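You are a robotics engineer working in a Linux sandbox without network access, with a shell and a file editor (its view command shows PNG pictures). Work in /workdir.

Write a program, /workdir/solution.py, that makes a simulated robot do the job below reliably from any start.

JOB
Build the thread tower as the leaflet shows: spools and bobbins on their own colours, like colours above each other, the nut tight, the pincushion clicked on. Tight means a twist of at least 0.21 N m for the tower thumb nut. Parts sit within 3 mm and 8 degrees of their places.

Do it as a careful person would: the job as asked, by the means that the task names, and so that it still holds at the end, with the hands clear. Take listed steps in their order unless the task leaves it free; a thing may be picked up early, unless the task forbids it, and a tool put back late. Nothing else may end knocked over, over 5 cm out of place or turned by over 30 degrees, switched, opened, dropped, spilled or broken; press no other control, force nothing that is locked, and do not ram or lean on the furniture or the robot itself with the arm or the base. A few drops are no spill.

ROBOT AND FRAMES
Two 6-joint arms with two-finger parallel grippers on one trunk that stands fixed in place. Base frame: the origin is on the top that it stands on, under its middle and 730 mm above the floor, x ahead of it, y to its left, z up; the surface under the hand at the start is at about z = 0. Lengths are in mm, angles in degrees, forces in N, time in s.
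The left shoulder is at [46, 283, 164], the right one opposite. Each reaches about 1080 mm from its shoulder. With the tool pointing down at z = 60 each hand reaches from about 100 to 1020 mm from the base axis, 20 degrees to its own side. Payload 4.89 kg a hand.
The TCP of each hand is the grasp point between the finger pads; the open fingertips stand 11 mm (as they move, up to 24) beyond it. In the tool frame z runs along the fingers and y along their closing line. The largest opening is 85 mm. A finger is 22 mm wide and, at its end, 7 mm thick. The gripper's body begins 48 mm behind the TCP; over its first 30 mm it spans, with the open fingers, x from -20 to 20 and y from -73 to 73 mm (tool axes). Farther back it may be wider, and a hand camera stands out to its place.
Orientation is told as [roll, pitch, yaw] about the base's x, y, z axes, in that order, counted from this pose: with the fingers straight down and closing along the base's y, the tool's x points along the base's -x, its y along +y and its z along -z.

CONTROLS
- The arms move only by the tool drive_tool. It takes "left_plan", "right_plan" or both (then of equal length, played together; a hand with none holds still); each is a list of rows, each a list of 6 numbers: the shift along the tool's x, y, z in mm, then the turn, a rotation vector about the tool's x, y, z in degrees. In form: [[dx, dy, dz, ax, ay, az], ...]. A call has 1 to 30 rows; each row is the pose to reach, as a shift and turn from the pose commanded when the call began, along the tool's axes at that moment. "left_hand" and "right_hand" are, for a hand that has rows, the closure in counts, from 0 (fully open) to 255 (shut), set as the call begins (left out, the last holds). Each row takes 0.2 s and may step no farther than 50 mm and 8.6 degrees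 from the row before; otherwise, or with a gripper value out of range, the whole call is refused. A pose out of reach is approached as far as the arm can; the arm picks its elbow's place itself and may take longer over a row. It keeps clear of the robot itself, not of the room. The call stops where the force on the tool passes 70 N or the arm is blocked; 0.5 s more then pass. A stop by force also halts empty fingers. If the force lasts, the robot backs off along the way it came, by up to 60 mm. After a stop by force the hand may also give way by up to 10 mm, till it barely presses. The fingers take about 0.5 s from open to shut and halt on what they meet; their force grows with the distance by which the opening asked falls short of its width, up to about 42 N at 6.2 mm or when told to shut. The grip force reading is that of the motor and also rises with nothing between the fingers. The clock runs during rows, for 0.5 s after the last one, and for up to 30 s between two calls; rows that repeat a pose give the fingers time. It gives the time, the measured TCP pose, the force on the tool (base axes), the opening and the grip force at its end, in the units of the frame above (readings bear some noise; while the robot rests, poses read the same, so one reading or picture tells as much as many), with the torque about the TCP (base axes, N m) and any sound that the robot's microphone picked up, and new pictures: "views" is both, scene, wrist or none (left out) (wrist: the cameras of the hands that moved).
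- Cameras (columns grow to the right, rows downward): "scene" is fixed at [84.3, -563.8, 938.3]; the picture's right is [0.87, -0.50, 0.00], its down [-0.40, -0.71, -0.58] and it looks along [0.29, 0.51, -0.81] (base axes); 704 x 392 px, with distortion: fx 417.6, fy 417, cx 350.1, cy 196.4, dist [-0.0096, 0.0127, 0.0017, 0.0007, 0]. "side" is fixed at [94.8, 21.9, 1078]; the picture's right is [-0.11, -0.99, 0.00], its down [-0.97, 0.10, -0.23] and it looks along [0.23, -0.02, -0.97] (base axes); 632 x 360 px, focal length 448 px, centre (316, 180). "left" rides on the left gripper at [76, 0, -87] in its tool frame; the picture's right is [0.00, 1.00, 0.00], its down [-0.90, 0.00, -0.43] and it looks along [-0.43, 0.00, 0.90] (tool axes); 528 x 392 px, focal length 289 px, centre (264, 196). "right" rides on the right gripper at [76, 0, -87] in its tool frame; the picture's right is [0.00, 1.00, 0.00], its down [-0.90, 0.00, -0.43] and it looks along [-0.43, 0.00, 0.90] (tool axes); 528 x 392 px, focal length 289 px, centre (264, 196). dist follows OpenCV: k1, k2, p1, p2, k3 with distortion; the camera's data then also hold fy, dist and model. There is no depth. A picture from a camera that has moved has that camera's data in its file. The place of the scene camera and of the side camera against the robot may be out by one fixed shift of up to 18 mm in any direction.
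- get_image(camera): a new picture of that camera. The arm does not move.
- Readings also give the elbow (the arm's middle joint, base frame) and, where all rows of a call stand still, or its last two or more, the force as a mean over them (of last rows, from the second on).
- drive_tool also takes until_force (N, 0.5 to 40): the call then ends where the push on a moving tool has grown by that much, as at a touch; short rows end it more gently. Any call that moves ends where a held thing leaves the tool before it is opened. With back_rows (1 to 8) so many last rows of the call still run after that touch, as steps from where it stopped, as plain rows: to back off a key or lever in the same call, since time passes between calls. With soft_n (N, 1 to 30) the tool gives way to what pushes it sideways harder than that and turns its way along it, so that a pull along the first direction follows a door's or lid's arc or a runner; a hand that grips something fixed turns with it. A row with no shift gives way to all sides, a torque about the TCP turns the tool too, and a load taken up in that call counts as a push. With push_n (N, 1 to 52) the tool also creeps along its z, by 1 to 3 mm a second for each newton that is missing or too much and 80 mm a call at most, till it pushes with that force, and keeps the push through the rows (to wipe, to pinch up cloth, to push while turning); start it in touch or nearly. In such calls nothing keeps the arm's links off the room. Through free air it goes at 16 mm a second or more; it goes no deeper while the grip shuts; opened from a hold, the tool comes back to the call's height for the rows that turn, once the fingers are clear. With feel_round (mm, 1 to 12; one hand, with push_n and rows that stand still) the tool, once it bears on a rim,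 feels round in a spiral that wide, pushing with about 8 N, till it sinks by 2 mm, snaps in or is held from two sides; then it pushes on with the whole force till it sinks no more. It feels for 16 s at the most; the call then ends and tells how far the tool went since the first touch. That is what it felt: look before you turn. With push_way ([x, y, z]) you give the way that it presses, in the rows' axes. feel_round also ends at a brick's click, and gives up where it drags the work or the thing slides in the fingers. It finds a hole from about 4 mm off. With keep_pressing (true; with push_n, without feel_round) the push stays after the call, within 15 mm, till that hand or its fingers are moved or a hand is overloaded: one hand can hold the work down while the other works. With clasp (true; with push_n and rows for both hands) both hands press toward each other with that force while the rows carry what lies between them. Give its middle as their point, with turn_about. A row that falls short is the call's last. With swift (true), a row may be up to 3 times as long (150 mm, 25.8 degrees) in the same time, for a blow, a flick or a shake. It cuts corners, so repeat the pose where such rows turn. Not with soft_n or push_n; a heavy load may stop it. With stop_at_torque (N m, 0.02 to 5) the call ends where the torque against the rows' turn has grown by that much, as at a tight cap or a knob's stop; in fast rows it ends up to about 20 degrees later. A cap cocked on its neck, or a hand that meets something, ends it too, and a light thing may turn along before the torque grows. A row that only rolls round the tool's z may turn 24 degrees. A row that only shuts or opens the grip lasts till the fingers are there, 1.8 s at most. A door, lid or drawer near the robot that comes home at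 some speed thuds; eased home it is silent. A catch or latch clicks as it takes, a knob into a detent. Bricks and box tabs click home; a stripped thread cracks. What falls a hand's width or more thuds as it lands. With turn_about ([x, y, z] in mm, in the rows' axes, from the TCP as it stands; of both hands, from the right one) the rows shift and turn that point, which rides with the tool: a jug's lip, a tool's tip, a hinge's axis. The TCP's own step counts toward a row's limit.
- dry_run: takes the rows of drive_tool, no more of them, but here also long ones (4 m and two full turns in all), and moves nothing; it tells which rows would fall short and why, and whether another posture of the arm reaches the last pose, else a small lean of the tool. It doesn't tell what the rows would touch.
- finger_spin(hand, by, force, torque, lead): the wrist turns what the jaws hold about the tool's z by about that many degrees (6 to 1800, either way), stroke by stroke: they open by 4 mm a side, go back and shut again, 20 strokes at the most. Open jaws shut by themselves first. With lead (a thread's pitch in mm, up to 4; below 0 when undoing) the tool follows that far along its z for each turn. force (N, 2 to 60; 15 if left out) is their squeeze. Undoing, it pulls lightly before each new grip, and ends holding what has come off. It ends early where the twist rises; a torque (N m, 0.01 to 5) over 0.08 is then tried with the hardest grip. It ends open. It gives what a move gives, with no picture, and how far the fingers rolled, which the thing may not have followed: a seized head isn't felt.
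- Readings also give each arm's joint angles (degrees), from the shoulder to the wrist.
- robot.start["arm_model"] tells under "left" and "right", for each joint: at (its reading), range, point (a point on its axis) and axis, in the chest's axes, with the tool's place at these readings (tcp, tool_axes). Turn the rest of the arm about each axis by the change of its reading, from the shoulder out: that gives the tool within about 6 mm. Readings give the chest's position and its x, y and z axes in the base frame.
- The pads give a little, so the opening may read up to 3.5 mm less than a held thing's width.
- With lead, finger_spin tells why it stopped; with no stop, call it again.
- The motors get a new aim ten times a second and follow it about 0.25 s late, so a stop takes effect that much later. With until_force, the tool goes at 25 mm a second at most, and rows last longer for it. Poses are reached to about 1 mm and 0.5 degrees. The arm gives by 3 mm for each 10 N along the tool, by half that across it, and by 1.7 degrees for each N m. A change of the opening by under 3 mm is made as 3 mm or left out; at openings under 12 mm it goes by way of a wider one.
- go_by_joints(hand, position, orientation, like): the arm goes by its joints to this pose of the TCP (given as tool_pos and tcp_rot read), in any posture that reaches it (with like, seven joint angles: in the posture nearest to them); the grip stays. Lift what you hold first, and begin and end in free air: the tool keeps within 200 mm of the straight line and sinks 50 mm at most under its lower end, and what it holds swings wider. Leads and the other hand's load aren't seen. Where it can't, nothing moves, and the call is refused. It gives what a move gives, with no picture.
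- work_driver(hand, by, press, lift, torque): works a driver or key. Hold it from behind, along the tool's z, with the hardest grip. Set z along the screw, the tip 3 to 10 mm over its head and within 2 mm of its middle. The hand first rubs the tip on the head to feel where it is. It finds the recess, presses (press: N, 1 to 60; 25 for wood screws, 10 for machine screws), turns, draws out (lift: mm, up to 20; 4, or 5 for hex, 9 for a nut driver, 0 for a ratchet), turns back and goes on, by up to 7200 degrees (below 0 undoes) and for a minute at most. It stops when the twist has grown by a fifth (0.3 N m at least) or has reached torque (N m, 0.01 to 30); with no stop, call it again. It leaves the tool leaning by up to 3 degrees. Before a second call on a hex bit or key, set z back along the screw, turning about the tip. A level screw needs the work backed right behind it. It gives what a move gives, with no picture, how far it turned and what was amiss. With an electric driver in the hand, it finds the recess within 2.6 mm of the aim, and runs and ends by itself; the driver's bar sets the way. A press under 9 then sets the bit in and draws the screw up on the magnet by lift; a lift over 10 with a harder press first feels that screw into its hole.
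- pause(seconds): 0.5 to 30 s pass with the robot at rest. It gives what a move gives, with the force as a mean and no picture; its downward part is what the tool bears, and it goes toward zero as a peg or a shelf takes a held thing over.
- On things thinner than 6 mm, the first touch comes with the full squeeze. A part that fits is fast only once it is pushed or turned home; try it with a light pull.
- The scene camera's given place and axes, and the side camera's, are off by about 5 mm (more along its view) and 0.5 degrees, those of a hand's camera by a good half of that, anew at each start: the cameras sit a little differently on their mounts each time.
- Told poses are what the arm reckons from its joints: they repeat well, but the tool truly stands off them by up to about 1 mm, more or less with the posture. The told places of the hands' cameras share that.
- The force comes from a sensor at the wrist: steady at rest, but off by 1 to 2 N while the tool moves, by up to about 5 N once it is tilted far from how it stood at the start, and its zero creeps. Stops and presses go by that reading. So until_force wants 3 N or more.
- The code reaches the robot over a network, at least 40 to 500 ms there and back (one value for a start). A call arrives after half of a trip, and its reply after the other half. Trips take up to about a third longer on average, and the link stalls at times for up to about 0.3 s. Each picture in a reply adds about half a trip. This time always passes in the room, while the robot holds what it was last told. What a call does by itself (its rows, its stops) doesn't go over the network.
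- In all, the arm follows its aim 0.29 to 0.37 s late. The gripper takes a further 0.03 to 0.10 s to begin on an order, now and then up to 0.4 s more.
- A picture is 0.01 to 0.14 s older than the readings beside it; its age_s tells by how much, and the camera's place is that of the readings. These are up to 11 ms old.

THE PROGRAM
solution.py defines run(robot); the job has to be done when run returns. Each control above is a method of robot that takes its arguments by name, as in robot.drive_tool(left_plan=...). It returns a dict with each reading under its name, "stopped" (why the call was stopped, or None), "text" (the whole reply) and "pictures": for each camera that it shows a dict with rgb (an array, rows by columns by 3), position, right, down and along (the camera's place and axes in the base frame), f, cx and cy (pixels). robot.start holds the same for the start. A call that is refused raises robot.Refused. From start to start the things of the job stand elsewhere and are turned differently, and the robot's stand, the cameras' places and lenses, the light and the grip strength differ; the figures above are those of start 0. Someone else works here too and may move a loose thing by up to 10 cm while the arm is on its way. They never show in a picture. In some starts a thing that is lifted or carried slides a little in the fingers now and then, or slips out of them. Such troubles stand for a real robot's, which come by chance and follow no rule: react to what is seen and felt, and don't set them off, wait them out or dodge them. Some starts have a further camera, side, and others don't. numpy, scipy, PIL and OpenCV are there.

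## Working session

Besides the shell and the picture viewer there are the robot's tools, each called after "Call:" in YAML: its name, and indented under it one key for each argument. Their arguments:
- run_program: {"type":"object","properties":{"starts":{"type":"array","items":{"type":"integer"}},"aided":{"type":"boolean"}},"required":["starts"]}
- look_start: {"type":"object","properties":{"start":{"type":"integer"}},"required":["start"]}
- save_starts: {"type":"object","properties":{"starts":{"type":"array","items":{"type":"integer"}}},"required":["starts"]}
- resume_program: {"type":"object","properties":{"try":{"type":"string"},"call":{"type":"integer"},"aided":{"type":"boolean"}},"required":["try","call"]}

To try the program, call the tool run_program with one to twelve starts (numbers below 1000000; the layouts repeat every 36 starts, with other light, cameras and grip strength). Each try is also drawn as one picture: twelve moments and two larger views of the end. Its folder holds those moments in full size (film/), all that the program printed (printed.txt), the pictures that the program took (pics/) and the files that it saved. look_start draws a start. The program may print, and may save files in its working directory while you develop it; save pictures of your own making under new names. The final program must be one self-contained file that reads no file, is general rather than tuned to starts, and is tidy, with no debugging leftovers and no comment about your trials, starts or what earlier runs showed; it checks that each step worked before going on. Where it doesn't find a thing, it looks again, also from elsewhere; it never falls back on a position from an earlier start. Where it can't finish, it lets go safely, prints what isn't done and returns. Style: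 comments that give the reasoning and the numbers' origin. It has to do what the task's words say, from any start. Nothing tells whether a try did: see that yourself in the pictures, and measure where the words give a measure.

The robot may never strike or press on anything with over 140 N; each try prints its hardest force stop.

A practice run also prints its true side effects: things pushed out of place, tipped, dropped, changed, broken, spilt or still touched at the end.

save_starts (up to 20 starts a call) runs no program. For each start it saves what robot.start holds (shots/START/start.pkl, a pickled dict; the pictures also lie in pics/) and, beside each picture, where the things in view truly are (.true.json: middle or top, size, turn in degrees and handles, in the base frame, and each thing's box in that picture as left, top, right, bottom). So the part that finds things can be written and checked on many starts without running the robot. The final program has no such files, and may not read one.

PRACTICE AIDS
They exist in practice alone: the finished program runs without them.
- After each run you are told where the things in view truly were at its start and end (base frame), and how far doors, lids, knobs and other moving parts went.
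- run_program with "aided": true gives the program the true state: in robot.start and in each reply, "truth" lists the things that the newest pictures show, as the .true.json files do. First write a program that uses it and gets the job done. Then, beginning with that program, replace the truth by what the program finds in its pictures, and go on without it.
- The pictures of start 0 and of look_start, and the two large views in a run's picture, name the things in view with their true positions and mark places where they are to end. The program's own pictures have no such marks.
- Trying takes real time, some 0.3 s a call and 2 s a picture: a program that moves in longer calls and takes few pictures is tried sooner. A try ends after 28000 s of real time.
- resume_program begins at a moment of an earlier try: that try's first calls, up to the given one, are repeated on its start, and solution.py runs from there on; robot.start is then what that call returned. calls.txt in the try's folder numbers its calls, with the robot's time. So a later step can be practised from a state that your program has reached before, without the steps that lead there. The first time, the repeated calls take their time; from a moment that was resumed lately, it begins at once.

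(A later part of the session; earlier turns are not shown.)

View /workdir/tmp/a.png

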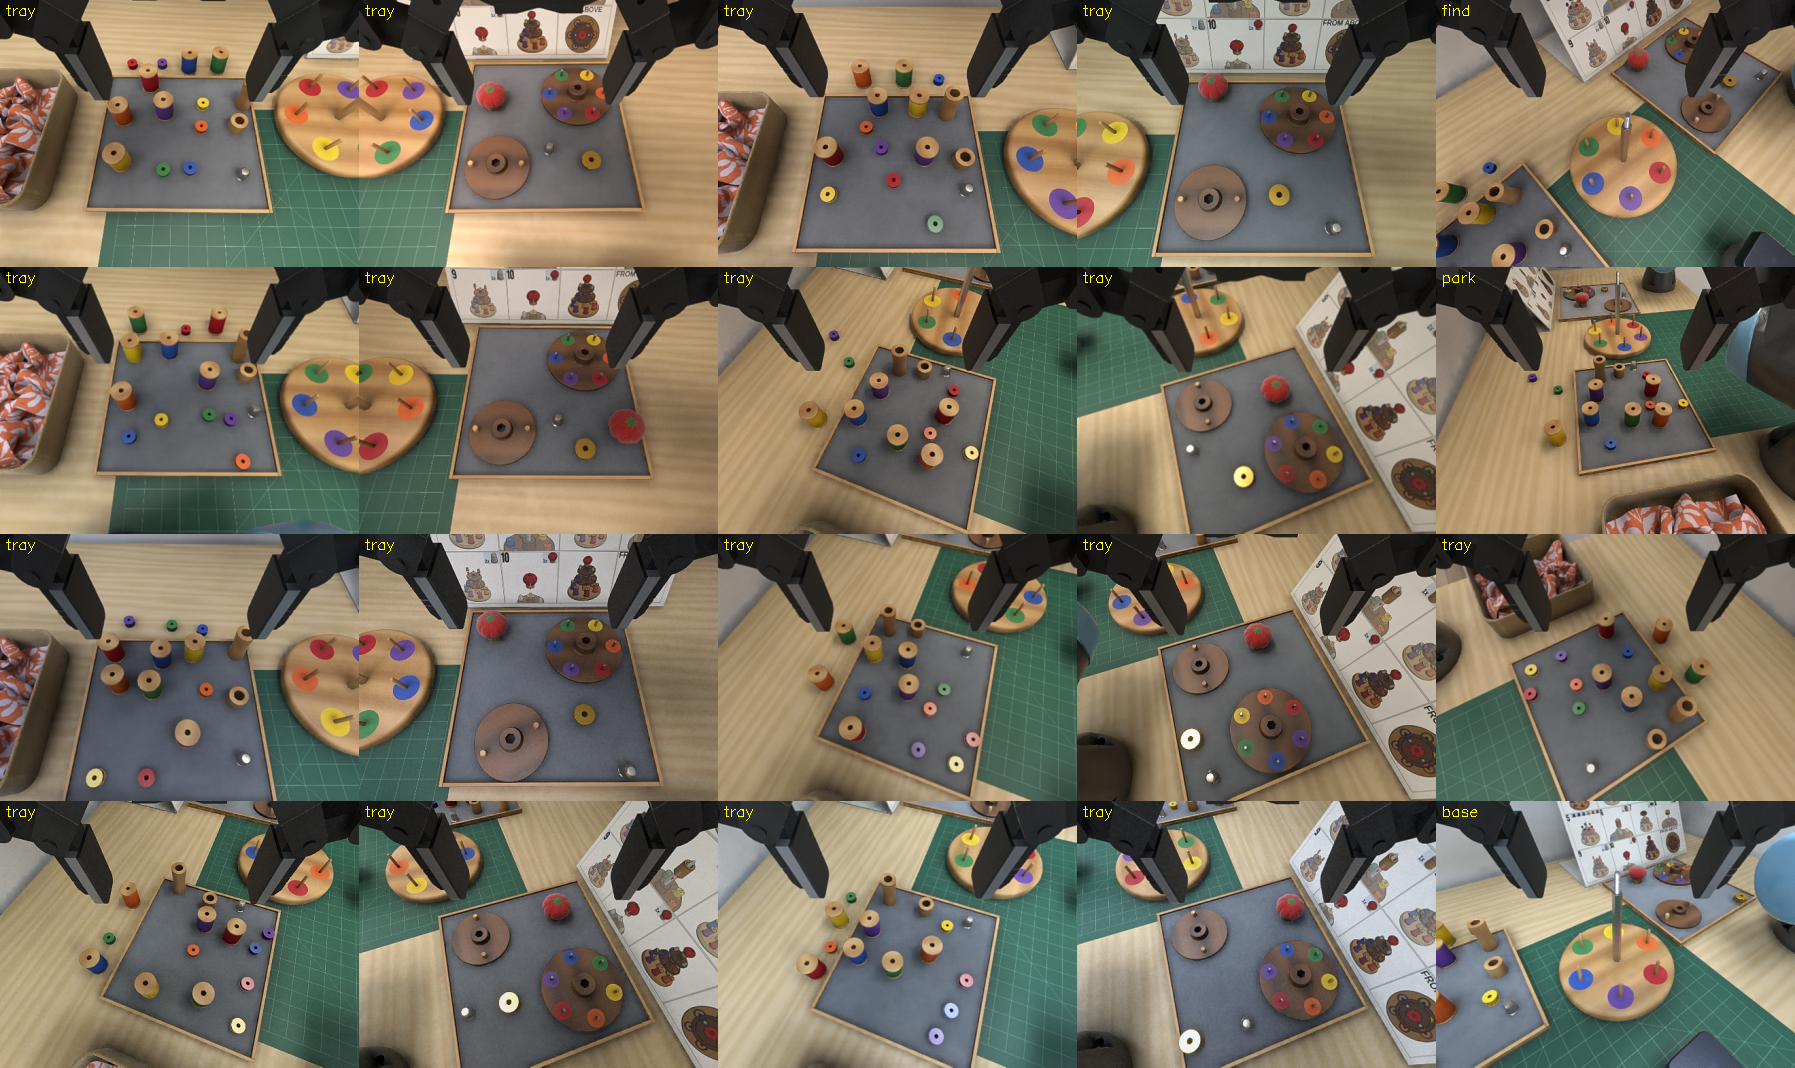

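```bash
cd /workdir && ls -la . dev tmp runs && cat dev/v0.py && cat dev/ylib.py
```

```text
.:
total 36
drwxr-xr-x  8 agent agent 4096 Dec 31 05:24 .
drwxr-xr-x 22 root  root  4096 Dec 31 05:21 ..
drwxr-xr-x  2 agent agent 4096 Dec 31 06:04 dev
drwxr-xr-x  2 agent agent 4096 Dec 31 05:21 pics
drwxr-xr-x 18 agent agent 4096 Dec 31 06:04 runs
drwxr-xr-x 22 agent agent 4096 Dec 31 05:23 shots
-rw-r--r--  1 agent agent 2665 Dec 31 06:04 solution.py
drwxr-xr-x  3 agent agent 4096 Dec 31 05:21 start0
drwxr-xr-x  2 agent agent 4096 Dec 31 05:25 tmp

dev:
total 88
drwxr-xr-x 2 agent agent 4096 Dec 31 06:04 .
drwxr-xr-x 8 agent agent 4096 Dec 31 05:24 ..
-rw-r--r-- 1 agent agent 1380 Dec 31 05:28 a1.py
-rw-r--r-- 1 agent agent 4144 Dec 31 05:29 a2.py
-rw-r--r-- 1 agent agent 1186 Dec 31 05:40 a3.py
-rw-r--r-- 1 agent agent  623 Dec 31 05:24 e1.py
-rw-r--r-- 1 agent agent 1518 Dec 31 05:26 e2.py
-rw-r--r-- 1 agent agent 1003 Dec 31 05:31 e3.py
-rw-r--r-- 1 agent agent 2197 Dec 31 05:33 e4.py
-rw-r--r-- 1 agent agent 1915 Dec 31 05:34 e5.py
-rw-r--r-- 1 agent agent  651 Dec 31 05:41 e6.py
-rw-r--r-- 1 agent agent  553 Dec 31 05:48 e7.py
-rw-r--r-- 1 agent agent 1310 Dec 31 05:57 e8.py
-rw-r--r-- 1 agent agent  933 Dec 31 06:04 e9.py
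-rw-r--r-- 1 agent agent 1445 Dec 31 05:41 elib.py
-rw-r--r-- 1 agent agent  293 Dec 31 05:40 fix0.pkl
-rw-r--r-- 1 agent agent  610 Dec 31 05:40 mont.py
-rw-r--r-- 1 agent agent  212 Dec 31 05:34 show.sh
-rw-r--r-- 1 agent agent 3716 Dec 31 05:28 v0.py
-rw-r--r-- 1 agent agent 1641 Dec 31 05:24 xlib.py
-rw-r--r-- 1 agent agent 1732 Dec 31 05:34 ylib.py

runs:
total 72
drwxr-xr-x 18 agent agent 4096 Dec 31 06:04 .
drwxr-xr-x  8 agent agent 4096 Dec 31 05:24 ..
drwxr-xr-x  4 agent agent 4096 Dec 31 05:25 002_start0
drwxr-xr-x  4 agent agent 4096 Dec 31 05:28 003_start0
drwxr-xr-x  4 agent agent 4096 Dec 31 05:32 004_start0
drwxr-xr-x  4 agent agent 4096 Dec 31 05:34 005_start0
drwxr-xr-x  4 agent agent 4096 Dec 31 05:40 006_start0
drwxr-xr-x  4 agent agent 4096 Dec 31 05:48 007_start0
drwxr-xr-x  4 agent agent 4096 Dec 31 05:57 008_start0
drwxr-xr-x  4 agent agent 4096 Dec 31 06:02 009_start0
drwxr-xr-x  4 agent agent 4096 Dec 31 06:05 010_start1
drwxr-xr-x  4 agent agent 4096 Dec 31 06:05 010_start10
drwxr-xr-x  4 agent agent 4096 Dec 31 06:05 010_start11
drwxr-xr-x  4 agent agent 4096 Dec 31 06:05 010_start12
drwxr-xr-x  4 agent agent 4096 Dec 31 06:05 010_start14
drwxr-xr-x  4 agent agent 4096 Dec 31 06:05 010_start16
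drwxr-xr-x  4 agent agent 4096 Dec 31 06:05 010_start3
drwxr-xr-x  4 agent agent 4096 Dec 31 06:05 010_start5

tmp:
total 19492
drwxr-xr-x 2 agent agent    4096 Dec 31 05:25 .
drwxr-xr-x 8 agent agent    4096 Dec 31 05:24 ..
-rw-r--r-- 1 agent agent 3017444 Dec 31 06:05 a.png
-rw-r--r-- 1 agent agent 1750570 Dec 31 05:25 l0.png
-rw-r--r-- 1 agent agent 1897978 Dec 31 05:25 l1.png
-rw-r--r-- 1 agent agent 1844081 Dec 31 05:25 l2.png
-rw-r--r-- 1 agent agent 2209500 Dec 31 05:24 side0.png
-rw-r--r-- 1 agent agent 2243443 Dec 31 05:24 side1.png
-rw-r--r-- 1 agent agent 2220460 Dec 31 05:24 side2.png
-rw-r--r-- 1 agent agent  760780 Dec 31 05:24 side3.png
-rw-r--r-- 1 agent agent 1135526 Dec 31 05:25 t12.png
-rw-r--r-- 1 agent agent 1651967 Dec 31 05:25 t13.png
-rw-r--r-- 1 agent agent 1191794 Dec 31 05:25 t14.png
-rw-r--r-- 1 agent agent     565 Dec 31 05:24 truths.py
import numpy as np, cv2, pickle
from scipy.spatial.transform import Rotation as Rot
from scipy.optimize import least_squares
np.set_printoptions(precision=2,suppress=True,linewidth=160)
class View:
    def __init__(s,pic,fix=None):
        s.rgb=pic['rgb']; s.img=cv2.GaussianBlur(pic['rgb'].astype(np.float32),(0,0),0.6)
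        s.C0=Rot.from_matrix(np.array([pic['right'],pic['down'],pic['along']]).T).as_matrix(); s.p0=np.array(pic['position'],float)
        s.f0=pic['f']; s.c=np.array([pic['cx'],pic['cy']])-0.5
        s.set(np.zeros(8) if fix is None else fix)
    def set(s,fix):
        fix=np.r_[fix,0,0]
        s.C=s.C0@Rot.from_rotvec(fix[3:6],degrees=True).as_matrix(); s.p=s.p0+s.C0@fix[:3]; s.f=s.f0*(1+fix[6]/100); s.k=fix[7]/100
    def px(s,P):
        q=(np.asarray(P,float)-s.p)@s.C; u=q[...,:2]/q[...,2:]
        return s.c+s.f*u*(1+s.k*(u**2).sum(-1,keepdims=True))
    def on(s,uv,z):
        uv=np.asarray(uv,float); d=np.concatenate([(uv-s.c)/s.f,np.ones(uv.shape[:-1]+(1,))],-1)@s.C.T
        return s.p+d*((z-s.p[2])/d[...,2:])
    def sample(s,uv):
        uv=uv.astype(np.float32)
        return cv2.remap(s.img,uv[...,0],uv[...,1],cv2.INTER_CUBIC,borderMode=cv2.BORDER_REPLICATE)
    def edges(s,uv,n,reach):
        t=np.arange(-reach-.75,reach+.76,.25)
        tn=np.c_[-n[:,1],n[:,0]]
        prof=sum(s.sample((uv+k*tn)[:,None]+t[None,:,None]*n[:,None]) for k in(-.7,0,.7))/3
        g=np.linalg.norm(prof[:,4:]-prof[:,:-4],axis=2); t=t[2:-2]
        pk=(g[:,1:-1]>=g[:,:-2])&(g[:,1:-1]>g[:,2:])
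        sc=g[:,1:-1]*pk*np.exp(-.5*(t[1:-1]/reach)**2)
        j=sc.argmax(1)+1; i=np.arange(len(j))
        a,b,c=g[i,j-1],g[i,j],g[i,j+1]
        off=t[j]+.125*(a-c)/np.minimum(a-2*b+c,-1e-6)
        ok=(sc.max(1)>2)&(uv[:,0]>2)&(uv[:,1]>2)&(uv[:,0]<525)&(uv[:,1]<389)
        return np.where(ok,off,0),b*ok
def circ(c,r,n=48,a0=0,a1=360):
    a=np.radians(a0+(a1-a0)*(np.arange(n)+.5)/n)
    return np.asarray(c,float)+r*np.c_[np.cos(a),np.sin(a),0*a],np.c_[-np.sin(a),np.cos(a),0*a]
def cat(*c): return np.vstack([a for a,b in c]),np.vstack([b for a,b in c])
def fit(views,model,q,reaches=(6,4,2,1.5,1.5)):
    q=np.array(q,float)
    for reach in reaches:
        Js=[];rs=[];ws=[]
        for v in views:
            P,T=model(q,v); uv=v.px(P); t=v.px(P+.1*T)-uv; t/=np.linalg.norm(t,axis=1,keepdims=True); n=np.c_[t[:,1],-t[:,0]]
            off,st=v.edges(uv,n,reach)
            Js.append(np.stack([((v.px(model(q+.01*e,v)[0])-uv)*n).sum(1)/.01 for e in np.eye(len(q))],1)); rs.append(off); ws.append(np.minimum(st/8,1))
        J=np.vstack(Js);r=np.concatenate(rs);w0=np.concatenate(ws);d=np.zeros(len(q))
        for sc in (reach,reach/2,reach/4,reach/5,reach/5):
            w=w0/(1+((r-J@d)/sc)**2)**2
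            d=np.linalg.solve(J.T@(J*w[:,None])+1e-3*np.eye(len(q)),J.T@(w*r))
        q+=d
    e=np.abs(r-J@d)
    return q,((e<.5)&(w0>0)).mean()
def draw(v,P,k=5,pad=8):
    uv=v.px(P); lo=np.maximum(uv.min(0)-pad,0).astype(int); hi=(uv.max(0)+pad).astype(int)
    im=cv2.resize(v.rgb[lo[1]:hi[1],lo[0]:hi[0],::-1],None,fx=k,fy=k,interpolation=cv2.INTER_CUBIC)
    for u in uv: cv2.circle(im,tuple(np.round((u-lo+.5)*k-.5).astype(int).tolist()),1,(0,255,255),-1)
    return im[::-1,::-1]
def sheet(ims,path,W=1500):
    rows=[[]]
    for im in ims:
        if rows[-1] and sum(i.shape[1] for i in rows[-1])+im.shape[1]>W: rows.append([])
        rows[-1].append(im)
    H=sum(max(i.shape[0] for i in r) for r in rows); W=max(sum(i.shape[1] for i in r) for r in rows)
    o=np.zeros((H,W,3),np.uint8);y=0
    for r in rows:
        x=0
        for i in r: o[y:y+i.shape[0],x:x+i.shape[1]]=i; x+=i.shape[1]
        y+=max(i.shape[0] for i in r)
    cv2.imwrite(path,o)
import numpy as np, cv2, pickle
from scipy.spatial.transform import Rotation as Rot
np.set_printoptions(precision=2,suppress=True,linewidth=200)
R0=np.diag([-1.,1.,-1.])
CAM=np.array([76.,0,-87])
def rot(r=0,p=0,y=0): return Rot.from_euler('xyz',[r,p,y],degrees=True).as_matrix()@R0
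LOG=[]
class A:
    def __init__(s,robot,h):
        s.r=robot; s.h=h; s.last=robot.start; s.cp,s.cR=s.pose()
    def pose(s): return np.array(s.last[s.h+'_tool_pos'],float),rot(*s.last[s.h+'_tcp_rot'])
    def move(s,p=None,R=None,grip=None,step=40,turn=8,hold=0,name='',**kw):
        h=s.h
        p=s.cp if p is None else np.array(p,float); R=s.cR if R is None else R
        d=s.cR.T@(p-s.cp); w=Rot.from_matrix(s.cR.T@R).as_rotvec(degrees=True)
        n=min(30-hold,max(1,int(np.ceil(max(np.linalg.norm(d)/step,np.linalg.norm(w)/turn)))))
        rows=[[*(d*i/n),*(w*i/n)] for i in range(1,n+1)]
        rows+=[rows[-1]]*hold
        a={h+'_plan':[[float(v) for v in r] for r in rows]}
        if grip is not None:a[h+'_hand']=int(grip)
        L=s.last=s.r.drive_tool(**a,**kw)
        s.cp,s.cR=p,R
        mp,mR=s.pose()
        print(name,h[0],p,'err',mp-p,Rot.from_matrix(mR@R.T).as_rotvec(degrees=True),'F',L[h+'_contact_force'],'T',L[h+'_ft_torque'],'w',L[h+'_gripper_width'],L[h+'_gripper_force'],'t',L['time'],L['stopped'] or '')
        if L['stopped'] or 'push_n' in kw or 'soft_n' in kw:
            s.cp,s.cR=mp,mR
            print('   ',[l for l in L['text'].split('\n') if not l.startswith(('left','right','chest','time'))])
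        if L.get('pictures'): LOG.append(dict(name=name,cam=h,pic=L['pictures'][h],read={k:v for k,v in L.items() if k!='pictures'}))
        return L
def save(): pickle.dump(LOG,open('log.pkl','wb'))
```

```bash
cd /workdir && cat dev/elib.py && cat dev/e9.py && cat dev/mont.py && cat dev/a2.py
```

```text
def counts(w): return int(np.interp(-w,[-85.2,-68.4,-52.3,-41.3,-31.2,-18.5,0],[0,50,100,130,160,200,255]))
def pick(a,xy,ztip,w,yaw,name,safe=160):
    a.move([*xy,ztip+24+55],rot(0,0,yaw),grip=counts(w+14),hold=1,views='wrist',name=name+' hover',turn=8.5)
    a.move([*xy,ztip+24],step=15)
    a.move(grip=255,hold=1,views='wrist',name=name+' grasp')
    a.move([*xy,safe],step=25)
def place(a,xy,zh,z,w,yaw,name,safe=160):
    a.move([*xy,safe],rot(0,0,yaw),turn=8.5)
    a.move([*xy,zh+24],hold=1,views='wrist',name=name+' over')
    L=a.move([*xy,z+24-4],step=5,until_force=4,views='wrist',name=name+' down')
    for k in range(2):
      if a.pose()[0][2]>z+24+2.5:
        a.move(hold=1,push_n=8,feel_round=4,name='feel',views='wrist')
        a.move([*a.cp[:2],z+24-4],step=5,until_force=6,views='wrist',name=name+' down2')
    a.move(grip=counts(w+14))
    a.move([*xy,max(safe,zh+50)],views='wrist',name=name+' after',hold=1)

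def spin(a,**kw):
    L=a.last=a.r.finger_spin(hand=a.h,**kw); a.cp,a.cR=a.pose(); h=a.h
    print('spin',kw,L['time'],L[h+'_tool_pos'],L[h+'_tcp_rot'],L[h+'_contact_force'],L[h+'_ft_torque'],L[h+'_gripper_width'],[l for l in L['text'].split('\n') if not l.startswith(('left_','right_','chest','time'))],[k for k in L if not k.startswith(('left_','right_','chest','time'))])
    return L
BL=np.array([320.2,-40.1]);BR=np.array([319.4,-38.3])
e=lambda a:np.array([np.cos(np.radians(a)),np.sin(np.radians(a))])
def look(a,T,yaw,lean,dist,name):
    R=rot(0,lean,yaw); c=np.array(T,float)-dist*(R@np.array([-np.sin(np.radians(20)),0,np.cos(np.radians(20))]))
    a.move(c-R@CAM,R,turn=8.5,step=48,hold=1,views='wrist',name=name)
def run(robot):
    l=A(robot,'left'); r=A(robot,'right')
    r.move([420,-400,280])
    B=None
    for a,s in((l,1),(r,-1)):
        look(a,[300,0,0],-45*s,0,400,'find')
        if B is None: B=[t['centre'] for t in a.last['truth'] if 'base' in t['name']][0]
        look(a,[B[0],B[1],40],-115*s,0,330,'base')
        look(a,[B[0],B[1],40],-35*s,-20,340,'base')
        look(a,[B[0],B[1],40],45*s,15,330,'base')
        y=B[1]+270*s
        look(a,[360,y,0],60*s,0,360,'tray')
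        look(a,[300,y,0],0,0,330,'tray')
        look(a,[440,y,0],0,0,330,'tray')
        look(a,[360,y,0],-70*s,0,360,'tray')
        a.move([400,400*s,280],rot(0,-15,-100*s),views='wrist',name='park',hold=1)
    save(); print(' '*1500)
import pickle,cv2,numpy as np,sys,re
def mont(L,path='/workdir/tmp/a.png',n=4,k=0.8):
    g=[]
    for l in L:
        im=np.ascontiguousarray(l['pic']['rgb'][::-1,::-1,::-1]); im=cv2.resize(im,None,fx=k,fy=k,interpolation=cv2.INTER_AREA if k<1 else cv2.INTER_CUBIC)
        cv2.putText(im,l['name'],(5,15),0,.5,(0,255,255),1); g.append(im)
    while len(g)%n:g.append(g[0]*0)
    cv2.imwrite(path,np.vstack([np.hstack(g[j:j+n]) for j in range(0,len(g),n)]))
if __name__=='__main__':
    L=[l for f in sys.argv[2:] for l in pickle.load(open(f+'/log.pkl','rb')) if re.search(sys.argv[1],l['name'])]
    mont(L)
from v0 import *
L=pickle.load(open('../runs/003_start0/log.pkl','rb'))
fixes={}
for h in('right','left'):
    V=[View(l['pic']) for l in L if l['name'] in('base',) and l['cam']==h]
    obs=[]
    for i,v in enumerate(V):
        def m(q,v): return cat(*[circ([q[0]+q[3]*np.cos(np.radians(q[2]+60*k)),q[1]+q[3]*np.sin(np.radians(q[2]+60*k)),18],q[4]) for k in range(6)])
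        q,s=fit([v],m,[320,-40,-90,72,20])
        for k in range(6):
            a=np.radians(q[2]+60*k)
            c,s=fit([v],lambda c,v:circ([c[0],c[1],18],c[2],90),[q[0]+q[3]*np.cos(a),q[1]+q[3]*np.sin(a),20],(2,1.5))
            if s>.75: obs.append((i,k,v.px([c[0],c[1],18])))
    def res(p):
        for v in V:v.set(p[:6])
        o=p[10:].reshape(-1,3)
        return np.r_[np.concatenate([V[i].px(o[i]+[p[6]+70*np.cos(np.radians(p[9]+60*k)),p[7]+70*np.sin(np.radians(p[9]+60*k)),p[8]])-uv for i,k,uv in obs]),p[:3]*.01,p[3:6]*.1,p[10:]*.15]
    r=least_squares(res,np.r_[np.zeros(6),320,-40,18,-90,np.zeros(3*len(V))])
    print(h,r.x[:10]); fixes[h]=r.x[:6]
pickle.dump(fixes,open('fix0.pkl','wb'))
V=[View(l['pic'],fixes[l['cam']]) for l in L]
def az(v,c): return np.degrees(np.arctan2(v.p[1]-c[1],v.p[0]-c[0]))
def near(v,c,r,w=70): a=az(v,c); return circ(c,r,24,a-w,a+w)
def far(v,c,r,w=80): a=az(v,c)+180; return circ(c,r,24,a-w,a+w)
def sides(v,c,r0,z0,r1,z1,n=10):
    a=np.radians(az(v,c)); out=[]
    d=np.hypot(*(v.p[:2]-c[:2])); rc=r0+(r1-r0)*(v.p[2]-z0)/(z1-z0); b=np.arccos(np.clip(rc/d,-1,1))
    for s in(-1,1):
        e=np.array([np.cos(a+s*b),np.sin(a+s*b)]); A=np.r_[c[:2]+r0*e,z0];B=np.r_[c[:2]+r1*e,z1]
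        out.append((A+(B-A)*np.linspace(0,1,n)[:,None],np.tile((B-A)/np.linalg.norm(B-A),(n,1))))
    return cat(*out)
def hexa(c,af,yaw):
    P=[];T=[]
    for k in range(6):
        a=np.radians(yaw+60*k);e=np.array([np.cos(a),np.sin(a),0]);t=np.array([-e[1],e[0],0])
        for u in np.linspace(-.2,.2,5):P.append(np.array(c)+e*af/2+t*af*u);T.append(t)
    return np.array(P),np.array(T)
ims=[]
def go(nm,idx,m,q,re=(5,4,2,1.5,1.5)):
    vs=[V[i] for i in idx]; q,s=fit(vs,m,q,re); print(nm,q,round(s,2))
    for v in vs[:3]: ims.append(draw(v,m(q,v)[0],k=3 if 'disc' not in nm else 1))
    return q
if __name__=='__main__':
  go('spool x y z r rh zb',[30,31],lambda q,v:cat(far(v,q[:3],q[3]),circ(q[:3],q[4]),near(v,[q[0],q[1],q[5]],q[3],30)),[489,251,46,16,4,0])
  go('bobbin',[32,33],lambda q,v:cat(circ(q[:3],q[3]),circ(q[:3],q[4]),near(v,[q[0],q[1],q[5]],q[3],30)),[486,170,12,10,3,0])
  go('long',[34,35],lambda q,v:cat(far(v,q[:3],q[3]),near(v,q[:3],q[3]),circ(q[:3],q[4])),[395,132,71,14,7.5])
  p=V[12].on([263.5-(1527-1344-168)/2.4,195.5-(148-168)/2.4],22)
  q=go('top hub x y z af yaw r',[12,13],lambda q,v:cat(hexa(q[:3],q[3],q[4]),far(v,q[:3],q[5])),[*p,13,90,15])
  q2=go('top disc',[12,13],lambda q,v:cat(far(v,q[:3],q[3],90)),[q[0],q[1],13,52])
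  go('top pegs R r',[13],lambda s,v:cat(*[sides(v,q[:3]+[0,k*s[0],0],s[1],15,s[1],22) for k in(-1,1)]),[39,4.5],(3,2,1.5))
  go('top pegs top R z r',[12,13],lambda s,v:cat(*[far(v,[q[0],q[1]+k*s[0],s[1]],s[2]) for k in(-1,1)]),[39,25,4],(3,2,1.5))
  p=V[14].on([263.5-(511-336-168)/2.4,195.5-(480-336-168)/2.4],18)
  go('nut x y z r rh zb',[14,15],lambda q,v:cat(far(v,q[:3],q[3]),circ(q[:3],q[4]),near(v,[q[0],q[1],q[5]],q[3],40)),[*p,15,4,7])
  p=V[18].on([263.5-(163-168)/2.4,195.5-(845-672-168)/2.4],33)
  q=go('tier hub x y z af yaw r',[18,19],lambda q,v:cat(hexa(q[:3],q[3],q[4]),far(v,q[:3],q[5])),[*p,13,90,17])
  q=go('tier discs x y yaw R r z',[18,19],lambda q,v: cat(*[circ([q[0]+q[3]*np.cos(np.radians(q[2]+60*k)),q[1]+q[3]*np.sin(np.radians(q[2]+60*k)),q[5]],q[4]) for k in range(6)]),[q[0],q[1],-90,51,13,13])
  go('tier pins r',[19],lambda s,v: cat(*[sides(v,np.array([q[0]+q[3]*np.cos(np.radians(q[2]+60*k)),q[1]+q[3]*np.sin(np.radians(q[2]+60*k))]),s[0],15,s[0],21) for k in(2,1)]),[2.3],(2,1.5))
  go('peg x y r',[11],lambda s,v:sides(v,np.array([s[0],-108.5]),s[1],25,s[1],45),[319.4,3],(3,2,1.5))
  go('stud',[8,9],lambda s,v:cat(sides(v,s[:2],s[2],163,s[2],180),far(v,[s[0],s[1],s[3]],3,30)),[319.4,-38.3,4,186],(3,2,1.5))
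  sheet(ims,'../tmp/a.png')
```

```bash
cd /workdir && python3 dev/mont.py . runs/010_start3 && python3 - <<'E'
import pickle
L=pickle.load(open('runs/010_start3/log.pkl','rb'))
l=L[4]
print({k:v for k,v in l['pic'].items() if k!='rgb'})
for k,v in l['read'].items():
    if k=='truth':
        for t in v: print(t)
    else: print(k,v)
E
```

```text
{'position': array([297.2, 172.5, 338.5]), 'right': array([-0.8667,  0.4988, -0.0032]), 'down': array([0.4494, 0.7833, 0.4294]), 'along': array([ 0.2167,  0.3708, -0.9031]), 'f': 289.1, 'cx': 264.0, 'cy': 196.0, 'age_s': 0.045}
stopped None
text time: 17.1
left_tool_pos: [335.8, 238.4, 251.2]
left_tcp_rot: [-0.2, 0.0, 60.0]
left_contact_force: [0.7, -0.6, 0.0]
left_ft_torque: [0.08, 0.09, 0.03]
left_gripper_width: 85.2
left_gripper_force: 0.0
left_joint angles: [9.3, -26.2, 0.0, 123.9, 97.8, 89.9, 69.3]
left_elbow: [-125.9, 443.9, 545.0]
right_tool_pos: [420.1, -399.5, 279.5]
right_tcp_rot: [0.0, 0.0, 0.0]
right_contact_force: [1.2, 0.9, -0.4]
right_ft_torque: [-0.14, 0.17, 0.01]
right_gripper_width: 85.2
right_gripper_force: 0.1
right_joint angles: [-18.6, -21.5, 0.0, 117.0, 95.6, 90.0, -18.6]
right_elbow: [-85.0, -364.1, 560.0]
left joints allow a turn about the tool's z of: [240.0, -100.0]
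chest position: [0.1, -0.1, 164.0]
chest axes: [[1.0, 0.0001, 0.0], [-0.0001, 1.0, 0.0], [0.0, 0.0, 1.0]]
head pan, tilt: [4.1, 63.5]
time 17.1
left_tool_pos [335.8, 238.4, 251.2]
left_tcp_rot [-0.2, 0.0, 60.0]
left_contact_force [0.7, -0.6, 0.0]
left_ft_torque [0.08, 0.09, 0.03]
left_gripper_width 85.2
left_gripper_force 0.0
left_joint angles [9.3, -26.2, 0.0, 123.9, 97.8, 89.9, 69.3]
left_elbow [-125.9, 443.9, 545.0]
right_tool_pos [420.1, -399.5, 279.5]
right_tcp_rot [0.0, 0.0, 0.0]
right_contact_force [1.2, 0.9, -0.4]
right_ft_torque [-0.14, 0.17, 0.01]
right_gripper_width 85.2
right_gripper_force 0.1
right_joint angles [-18.6, -21.5, 0.0, 117.0, 95.6, 90.0, -18.6]
right_elbow [-85.0, -364.1, 560.0]
left joints allow a turn about the tool's z of [240.0, -100.0]
chest position [0.1, -0.1, 164.0]
chest axes [[1.0, 0.0001, 0.0], [-0.0001, 1.0, 0.0], [0.0, 0.0, 1.0]]
head pan, tilt [4.1, 63.5]
{'name': 'thread tower base', 'centre': [271.0, 9.0, 93.0], 'size': [200.0, 200.0, 186.0], 'yaw': -95.0, 'tilt': 0, 'foot_top_z': [0.0, 186.0]}
{'name': 'wooden spool', 'centre': [285.0, 378.0, 30.0], 'size': [32.0, 30.0, 46.0], 'yaw': -152.0, 'tilt': 0, 'foot_top_z': [7.0, 53.0]}
{'name': 'matching bobbin', 'centre': [247.0, 284.0, 13.0], 'size': [20.0, 20.0, 12.0], 'yaw': -107.0, 'tilt': 0, 'foot_top_z': [7.0, 19.0]}
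{'name': 'wooden spool', 'centre': [440.0, 344.0, 23.0], 'size': [32.0, 30.0, 46.0], 'yaw': -44.0, 'tilt': 0, 'foot_top_z': [0.0, 46.0]}
{'name': 'matching bobbin', 'centre': [334.0, 330.0, 13.0], 'size': [20.0, 20.0, 12.0], 'yaw': 86.0, 'tilt': 0, 'foot_top_z': [7.0, 19.0]}
{'name': 'wooden spool', 'centre': [372.0, 244.0, 30.0], 'size': [32.0, 30.0, 46.0], 'yaw': -90.0, 'tilt': 0, 'foot_top_z': [7.0, 53.0]}
{'name': 'matching bobbin', 'centre': [227.0, 377.0, 13.0], 'size': [20.0, 20.0, 12.0], 'yaw': -159.0, 'tilt': 0, 'foot_top_z': [7.0, 19.0]}
{'name': 'wooden spool', 'centre': [441.0, 267.0, 23.0], 'size': [32.0, 30.0, 46.0], 'yaw': 110.0, 'tilt': 0, 'foot_top_z': [0.0, 46.0]}
{'name': 'matching bobbin', 'centre': [189.0, 228.0, 13.0], 'size': [20.0, 20.0, 12.0], 'yaw': 30.0, 'tilt': 0, 'foot_top_z': [7.0, 19.0]}
{'name': 'wooden spool', 'centre': [372.0, 310.0, 30.0], 'size': [32.0, 30.0, 46.0], 'yaw': -90.0, 'tilt': 0, 'foot_top_z': [7.0, 53.0]}
{'name': 'matching bobbin', 'centre': [442.0, 199.0, 6.0], 'size': [20.0, 20.0, 12.0], 'yaw': -76.0, 'tilt': 0, 'foot_top_z': [0.0, 12.0]}
{'name': 'wooden spool', 'centre': [285.0, 237.0, 30.0], 'size': [32.0, 30.0, 46.0], 'yaw': 68.0, 'tilt': 0, 'foot_top_z': [7.0, 53.0]}
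{'name': 'matching bobbin', 'centre': [298.0, 304.0, 13.0], 'size': [20.0, 20.0, 12.0], 'yaw': 78.0, 'tilt': 0, 'foot_top_z': [7.0, 19.0]}
{'name': 'long column', 'centre': [363.0, 194.0, 39.0], 'size': [28.0, 26.0, 64.0], 'yaw': -120.0, 'tilt': 0, 'foot_top_z': [7.0, 71.0]}
{'name': 'short column', 'centre': [277.0, 180.0, 21.0], 'size': [28.0, 26.0, 28.0], 'yaw': -99.0, 'tilt': 0, 'foot_top_z': [7.0, 35.0]}
{'name': 'bobbin tier', 'centre': [362.0, -332.0, 20.0], 'size': [132.0, 132.0, 26.0], 'yaw': -90.0, 'tilt': 0, 'foot_top_z': [7.0, 33.0]}
```

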